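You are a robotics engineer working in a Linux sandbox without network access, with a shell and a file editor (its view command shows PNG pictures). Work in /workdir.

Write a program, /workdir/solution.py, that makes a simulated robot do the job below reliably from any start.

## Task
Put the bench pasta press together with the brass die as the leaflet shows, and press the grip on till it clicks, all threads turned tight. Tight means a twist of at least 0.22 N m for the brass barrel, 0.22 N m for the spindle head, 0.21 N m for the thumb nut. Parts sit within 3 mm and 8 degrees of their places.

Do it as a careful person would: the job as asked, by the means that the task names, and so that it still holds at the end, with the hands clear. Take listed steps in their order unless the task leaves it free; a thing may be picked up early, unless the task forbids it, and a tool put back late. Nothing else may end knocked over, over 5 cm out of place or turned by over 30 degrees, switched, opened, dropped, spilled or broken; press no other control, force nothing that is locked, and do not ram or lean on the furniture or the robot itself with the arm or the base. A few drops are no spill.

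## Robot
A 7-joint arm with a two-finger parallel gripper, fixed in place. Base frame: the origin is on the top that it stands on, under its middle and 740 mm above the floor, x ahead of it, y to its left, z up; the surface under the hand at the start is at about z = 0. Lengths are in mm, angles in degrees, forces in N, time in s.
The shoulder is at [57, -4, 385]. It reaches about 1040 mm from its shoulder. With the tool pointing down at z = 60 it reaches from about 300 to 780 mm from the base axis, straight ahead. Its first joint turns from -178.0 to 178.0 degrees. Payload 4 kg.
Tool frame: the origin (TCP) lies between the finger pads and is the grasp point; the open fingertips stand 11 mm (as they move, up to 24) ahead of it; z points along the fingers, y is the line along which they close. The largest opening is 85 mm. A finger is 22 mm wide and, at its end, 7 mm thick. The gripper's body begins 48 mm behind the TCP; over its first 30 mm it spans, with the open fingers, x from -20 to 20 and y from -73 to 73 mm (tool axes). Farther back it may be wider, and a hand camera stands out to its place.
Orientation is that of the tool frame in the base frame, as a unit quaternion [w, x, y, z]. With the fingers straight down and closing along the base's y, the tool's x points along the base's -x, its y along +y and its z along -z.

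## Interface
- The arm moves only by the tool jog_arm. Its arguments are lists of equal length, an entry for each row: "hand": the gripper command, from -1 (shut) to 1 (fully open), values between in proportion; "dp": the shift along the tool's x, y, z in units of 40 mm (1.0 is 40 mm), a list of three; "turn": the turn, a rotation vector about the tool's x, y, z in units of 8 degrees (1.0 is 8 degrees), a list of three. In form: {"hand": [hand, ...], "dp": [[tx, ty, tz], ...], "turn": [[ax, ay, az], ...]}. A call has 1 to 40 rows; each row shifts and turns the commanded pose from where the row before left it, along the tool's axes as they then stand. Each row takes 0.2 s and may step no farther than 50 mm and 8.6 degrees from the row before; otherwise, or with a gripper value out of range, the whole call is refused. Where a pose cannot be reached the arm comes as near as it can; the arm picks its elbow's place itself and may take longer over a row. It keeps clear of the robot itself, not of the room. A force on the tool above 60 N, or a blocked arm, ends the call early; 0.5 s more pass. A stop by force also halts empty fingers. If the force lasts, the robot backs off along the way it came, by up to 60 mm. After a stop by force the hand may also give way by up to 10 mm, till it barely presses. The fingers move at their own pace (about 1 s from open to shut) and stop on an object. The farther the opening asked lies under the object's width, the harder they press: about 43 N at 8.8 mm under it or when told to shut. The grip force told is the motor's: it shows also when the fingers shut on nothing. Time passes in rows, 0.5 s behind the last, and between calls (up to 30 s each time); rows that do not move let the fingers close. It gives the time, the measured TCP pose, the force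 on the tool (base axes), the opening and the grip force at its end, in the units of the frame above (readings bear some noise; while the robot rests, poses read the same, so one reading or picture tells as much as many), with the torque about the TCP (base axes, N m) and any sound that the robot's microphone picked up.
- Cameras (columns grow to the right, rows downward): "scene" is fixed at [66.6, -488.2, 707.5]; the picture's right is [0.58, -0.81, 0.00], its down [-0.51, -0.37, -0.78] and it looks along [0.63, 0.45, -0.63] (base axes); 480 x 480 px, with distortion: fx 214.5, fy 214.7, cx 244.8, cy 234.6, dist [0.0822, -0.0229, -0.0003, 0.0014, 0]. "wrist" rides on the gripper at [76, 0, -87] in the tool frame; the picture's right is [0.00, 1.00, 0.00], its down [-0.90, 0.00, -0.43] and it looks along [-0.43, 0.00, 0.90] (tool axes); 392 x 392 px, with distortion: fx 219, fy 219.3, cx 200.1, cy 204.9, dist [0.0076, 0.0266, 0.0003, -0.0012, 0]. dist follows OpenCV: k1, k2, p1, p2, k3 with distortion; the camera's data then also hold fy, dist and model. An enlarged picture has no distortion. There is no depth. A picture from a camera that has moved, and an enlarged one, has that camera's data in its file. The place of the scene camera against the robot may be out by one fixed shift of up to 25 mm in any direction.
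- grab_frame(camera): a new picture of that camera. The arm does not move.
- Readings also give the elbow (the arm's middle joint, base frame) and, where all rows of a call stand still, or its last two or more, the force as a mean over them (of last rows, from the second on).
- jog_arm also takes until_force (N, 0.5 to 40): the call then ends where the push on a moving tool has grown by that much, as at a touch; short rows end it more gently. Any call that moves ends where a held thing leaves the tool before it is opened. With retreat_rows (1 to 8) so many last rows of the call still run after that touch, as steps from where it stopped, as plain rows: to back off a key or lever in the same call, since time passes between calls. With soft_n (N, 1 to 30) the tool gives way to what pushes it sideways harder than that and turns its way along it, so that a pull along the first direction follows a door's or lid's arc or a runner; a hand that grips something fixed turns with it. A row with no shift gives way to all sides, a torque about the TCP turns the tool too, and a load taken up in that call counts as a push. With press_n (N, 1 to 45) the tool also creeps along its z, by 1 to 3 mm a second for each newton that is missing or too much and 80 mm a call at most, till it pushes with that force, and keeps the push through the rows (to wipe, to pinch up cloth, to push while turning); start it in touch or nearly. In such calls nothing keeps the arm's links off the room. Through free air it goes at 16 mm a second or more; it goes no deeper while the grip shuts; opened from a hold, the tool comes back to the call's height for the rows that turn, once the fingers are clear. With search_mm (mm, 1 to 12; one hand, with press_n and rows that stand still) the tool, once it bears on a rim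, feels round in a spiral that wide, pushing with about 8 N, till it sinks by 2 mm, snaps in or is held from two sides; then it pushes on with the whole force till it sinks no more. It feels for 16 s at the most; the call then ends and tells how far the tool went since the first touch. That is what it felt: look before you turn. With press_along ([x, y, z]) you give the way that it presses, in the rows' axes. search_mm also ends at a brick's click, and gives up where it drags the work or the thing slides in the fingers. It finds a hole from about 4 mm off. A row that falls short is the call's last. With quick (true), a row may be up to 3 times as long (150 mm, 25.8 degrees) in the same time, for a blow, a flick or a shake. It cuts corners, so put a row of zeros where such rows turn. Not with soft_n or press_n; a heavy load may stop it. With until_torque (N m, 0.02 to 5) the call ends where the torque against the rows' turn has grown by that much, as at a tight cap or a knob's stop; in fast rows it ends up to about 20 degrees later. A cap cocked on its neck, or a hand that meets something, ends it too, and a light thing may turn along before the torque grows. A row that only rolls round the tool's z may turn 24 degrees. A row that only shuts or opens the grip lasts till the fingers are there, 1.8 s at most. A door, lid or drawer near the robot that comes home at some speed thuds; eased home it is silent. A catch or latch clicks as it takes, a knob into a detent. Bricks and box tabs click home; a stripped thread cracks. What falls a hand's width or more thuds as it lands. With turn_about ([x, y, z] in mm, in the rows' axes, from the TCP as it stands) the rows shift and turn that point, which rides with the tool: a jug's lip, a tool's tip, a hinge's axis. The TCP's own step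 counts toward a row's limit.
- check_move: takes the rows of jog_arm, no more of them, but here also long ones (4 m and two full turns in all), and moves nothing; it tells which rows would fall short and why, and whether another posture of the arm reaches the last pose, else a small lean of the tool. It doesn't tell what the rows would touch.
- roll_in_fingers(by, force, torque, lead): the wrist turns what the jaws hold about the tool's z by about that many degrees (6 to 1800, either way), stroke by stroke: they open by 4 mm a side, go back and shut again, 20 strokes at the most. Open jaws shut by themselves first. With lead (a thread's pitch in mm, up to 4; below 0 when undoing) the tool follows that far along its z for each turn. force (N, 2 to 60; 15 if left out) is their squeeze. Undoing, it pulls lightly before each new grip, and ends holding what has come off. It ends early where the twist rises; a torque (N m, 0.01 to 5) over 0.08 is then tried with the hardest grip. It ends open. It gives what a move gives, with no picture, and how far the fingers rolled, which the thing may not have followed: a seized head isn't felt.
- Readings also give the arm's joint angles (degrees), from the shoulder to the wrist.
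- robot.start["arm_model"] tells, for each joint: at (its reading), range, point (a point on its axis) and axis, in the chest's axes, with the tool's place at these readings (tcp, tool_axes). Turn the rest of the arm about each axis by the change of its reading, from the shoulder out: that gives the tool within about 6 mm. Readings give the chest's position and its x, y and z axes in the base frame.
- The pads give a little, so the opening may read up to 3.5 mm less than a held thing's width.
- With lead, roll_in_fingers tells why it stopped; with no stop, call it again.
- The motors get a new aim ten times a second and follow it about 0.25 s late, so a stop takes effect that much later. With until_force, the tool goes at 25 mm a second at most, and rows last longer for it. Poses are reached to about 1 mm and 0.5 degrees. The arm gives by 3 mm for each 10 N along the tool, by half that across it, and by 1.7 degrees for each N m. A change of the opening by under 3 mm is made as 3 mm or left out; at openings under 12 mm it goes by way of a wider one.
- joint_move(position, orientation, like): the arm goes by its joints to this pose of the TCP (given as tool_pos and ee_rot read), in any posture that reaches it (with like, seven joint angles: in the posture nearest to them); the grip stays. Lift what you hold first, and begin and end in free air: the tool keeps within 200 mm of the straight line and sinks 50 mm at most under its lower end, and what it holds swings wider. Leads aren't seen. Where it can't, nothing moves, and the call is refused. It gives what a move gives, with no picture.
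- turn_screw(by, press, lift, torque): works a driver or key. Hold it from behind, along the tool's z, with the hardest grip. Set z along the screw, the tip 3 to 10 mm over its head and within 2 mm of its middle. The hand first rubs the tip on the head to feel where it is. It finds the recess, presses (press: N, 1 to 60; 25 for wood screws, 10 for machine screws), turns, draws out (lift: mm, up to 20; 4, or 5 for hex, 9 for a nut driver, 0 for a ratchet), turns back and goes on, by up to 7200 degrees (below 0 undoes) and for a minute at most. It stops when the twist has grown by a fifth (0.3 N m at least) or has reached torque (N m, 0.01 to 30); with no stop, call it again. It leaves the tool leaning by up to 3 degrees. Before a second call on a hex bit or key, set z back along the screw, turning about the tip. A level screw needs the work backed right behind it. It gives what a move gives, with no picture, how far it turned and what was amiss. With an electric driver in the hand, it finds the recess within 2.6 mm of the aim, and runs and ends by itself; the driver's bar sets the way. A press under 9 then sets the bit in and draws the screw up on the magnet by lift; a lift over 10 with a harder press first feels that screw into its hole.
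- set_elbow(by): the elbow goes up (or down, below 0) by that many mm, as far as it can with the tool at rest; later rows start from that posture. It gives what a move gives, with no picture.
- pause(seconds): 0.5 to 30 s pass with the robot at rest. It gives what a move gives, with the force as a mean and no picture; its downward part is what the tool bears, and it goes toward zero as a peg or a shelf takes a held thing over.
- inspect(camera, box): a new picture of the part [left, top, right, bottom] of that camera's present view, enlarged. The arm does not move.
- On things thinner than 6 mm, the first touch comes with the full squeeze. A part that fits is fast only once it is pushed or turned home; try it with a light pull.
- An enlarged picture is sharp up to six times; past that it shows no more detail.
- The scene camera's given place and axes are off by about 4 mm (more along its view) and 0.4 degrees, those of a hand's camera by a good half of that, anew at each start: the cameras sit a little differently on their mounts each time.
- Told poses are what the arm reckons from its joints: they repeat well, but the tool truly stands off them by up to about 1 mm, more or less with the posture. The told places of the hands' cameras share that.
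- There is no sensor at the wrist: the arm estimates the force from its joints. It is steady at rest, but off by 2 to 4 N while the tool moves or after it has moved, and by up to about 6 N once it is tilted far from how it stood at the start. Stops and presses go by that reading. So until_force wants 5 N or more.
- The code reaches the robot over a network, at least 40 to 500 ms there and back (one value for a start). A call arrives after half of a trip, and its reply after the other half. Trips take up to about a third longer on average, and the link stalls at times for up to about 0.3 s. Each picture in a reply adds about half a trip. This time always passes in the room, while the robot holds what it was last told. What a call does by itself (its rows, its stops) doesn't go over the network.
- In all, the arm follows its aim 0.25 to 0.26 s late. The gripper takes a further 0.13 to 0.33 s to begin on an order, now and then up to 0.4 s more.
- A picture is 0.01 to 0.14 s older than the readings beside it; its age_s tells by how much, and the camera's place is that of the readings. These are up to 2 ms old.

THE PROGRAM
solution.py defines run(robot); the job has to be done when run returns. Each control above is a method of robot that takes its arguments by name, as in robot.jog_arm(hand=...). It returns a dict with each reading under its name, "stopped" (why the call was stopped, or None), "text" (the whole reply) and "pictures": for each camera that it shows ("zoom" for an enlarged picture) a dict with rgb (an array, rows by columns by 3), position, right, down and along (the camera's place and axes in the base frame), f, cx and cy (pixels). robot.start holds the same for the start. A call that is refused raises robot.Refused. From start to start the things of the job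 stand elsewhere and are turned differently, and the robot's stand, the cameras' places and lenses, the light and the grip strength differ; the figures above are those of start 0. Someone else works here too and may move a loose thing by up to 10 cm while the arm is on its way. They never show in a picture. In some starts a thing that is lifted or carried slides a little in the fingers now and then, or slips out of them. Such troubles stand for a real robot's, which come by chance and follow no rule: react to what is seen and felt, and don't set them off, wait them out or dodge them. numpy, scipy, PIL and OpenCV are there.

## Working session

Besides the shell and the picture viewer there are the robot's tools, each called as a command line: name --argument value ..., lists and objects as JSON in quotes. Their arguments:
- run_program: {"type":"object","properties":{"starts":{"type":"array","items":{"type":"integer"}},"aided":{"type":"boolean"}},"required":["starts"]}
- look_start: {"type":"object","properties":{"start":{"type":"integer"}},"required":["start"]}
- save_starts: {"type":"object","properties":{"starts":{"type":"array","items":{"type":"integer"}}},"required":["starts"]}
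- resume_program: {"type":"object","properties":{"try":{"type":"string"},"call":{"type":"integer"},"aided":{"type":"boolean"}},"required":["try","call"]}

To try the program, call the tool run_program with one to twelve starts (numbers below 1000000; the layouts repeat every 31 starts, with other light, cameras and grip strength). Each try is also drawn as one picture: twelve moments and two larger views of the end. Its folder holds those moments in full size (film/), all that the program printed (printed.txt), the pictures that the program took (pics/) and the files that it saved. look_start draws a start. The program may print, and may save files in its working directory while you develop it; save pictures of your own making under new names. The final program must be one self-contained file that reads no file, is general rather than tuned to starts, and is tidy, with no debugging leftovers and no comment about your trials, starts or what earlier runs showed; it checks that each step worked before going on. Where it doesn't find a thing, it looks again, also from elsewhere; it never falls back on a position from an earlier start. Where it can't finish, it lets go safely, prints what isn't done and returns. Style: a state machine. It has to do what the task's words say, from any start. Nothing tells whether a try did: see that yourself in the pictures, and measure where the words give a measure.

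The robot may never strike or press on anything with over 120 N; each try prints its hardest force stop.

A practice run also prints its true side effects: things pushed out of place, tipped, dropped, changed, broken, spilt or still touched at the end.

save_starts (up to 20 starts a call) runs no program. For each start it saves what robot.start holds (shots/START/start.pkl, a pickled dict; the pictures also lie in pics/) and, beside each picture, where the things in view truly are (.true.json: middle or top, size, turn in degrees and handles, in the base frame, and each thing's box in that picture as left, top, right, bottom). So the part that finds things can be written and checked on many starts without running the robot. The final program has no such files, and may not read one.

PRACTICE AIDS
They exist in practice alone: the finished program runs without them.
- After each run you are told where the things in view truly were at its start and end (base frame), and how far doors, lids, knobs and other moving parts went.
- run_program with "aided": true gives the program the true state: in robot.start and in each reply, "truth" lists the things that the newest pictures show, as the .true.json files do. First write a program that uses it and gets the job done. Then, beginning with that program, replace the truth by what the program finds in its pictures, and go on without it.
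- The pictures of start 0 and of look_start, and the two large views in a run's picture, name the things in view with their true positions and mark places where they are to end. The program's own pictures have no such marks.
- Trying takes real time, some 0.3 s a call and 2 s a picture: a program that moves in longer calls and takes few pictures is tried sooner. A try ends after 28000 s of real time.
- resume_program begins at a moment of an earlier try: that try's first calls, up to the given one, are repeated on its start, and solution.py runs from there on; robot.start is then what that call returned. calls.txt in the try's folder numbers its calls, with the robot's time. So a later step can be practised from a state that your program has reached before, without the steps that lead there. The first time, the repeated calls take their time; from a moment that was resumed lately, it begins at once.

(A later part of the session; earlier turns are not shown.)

View /workdir/tmp/m.png

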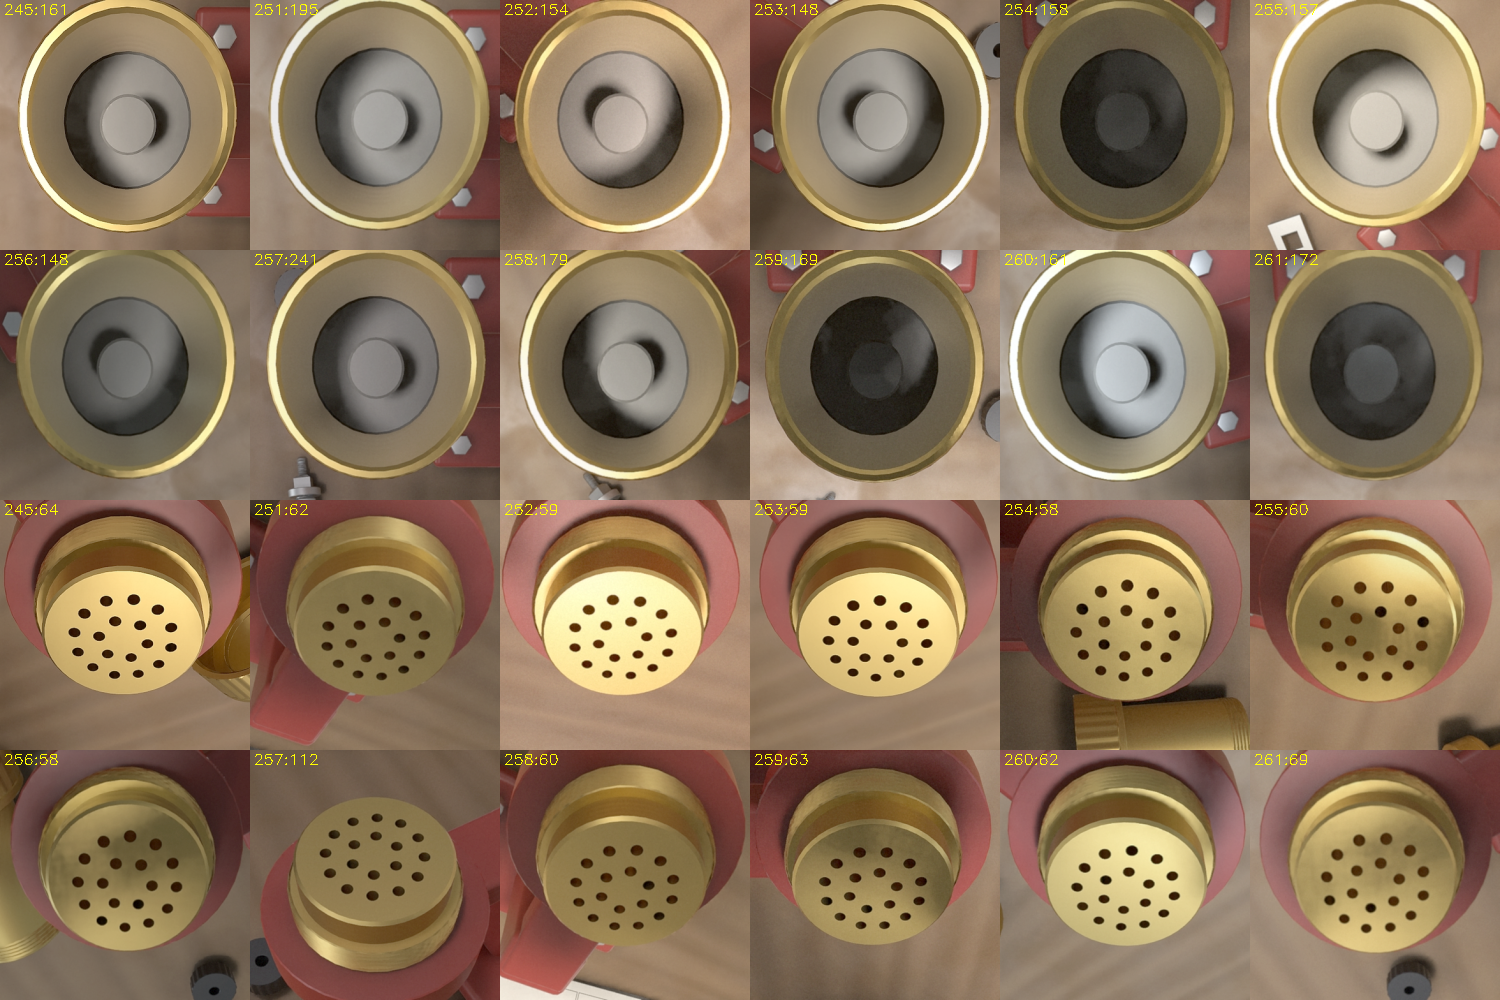

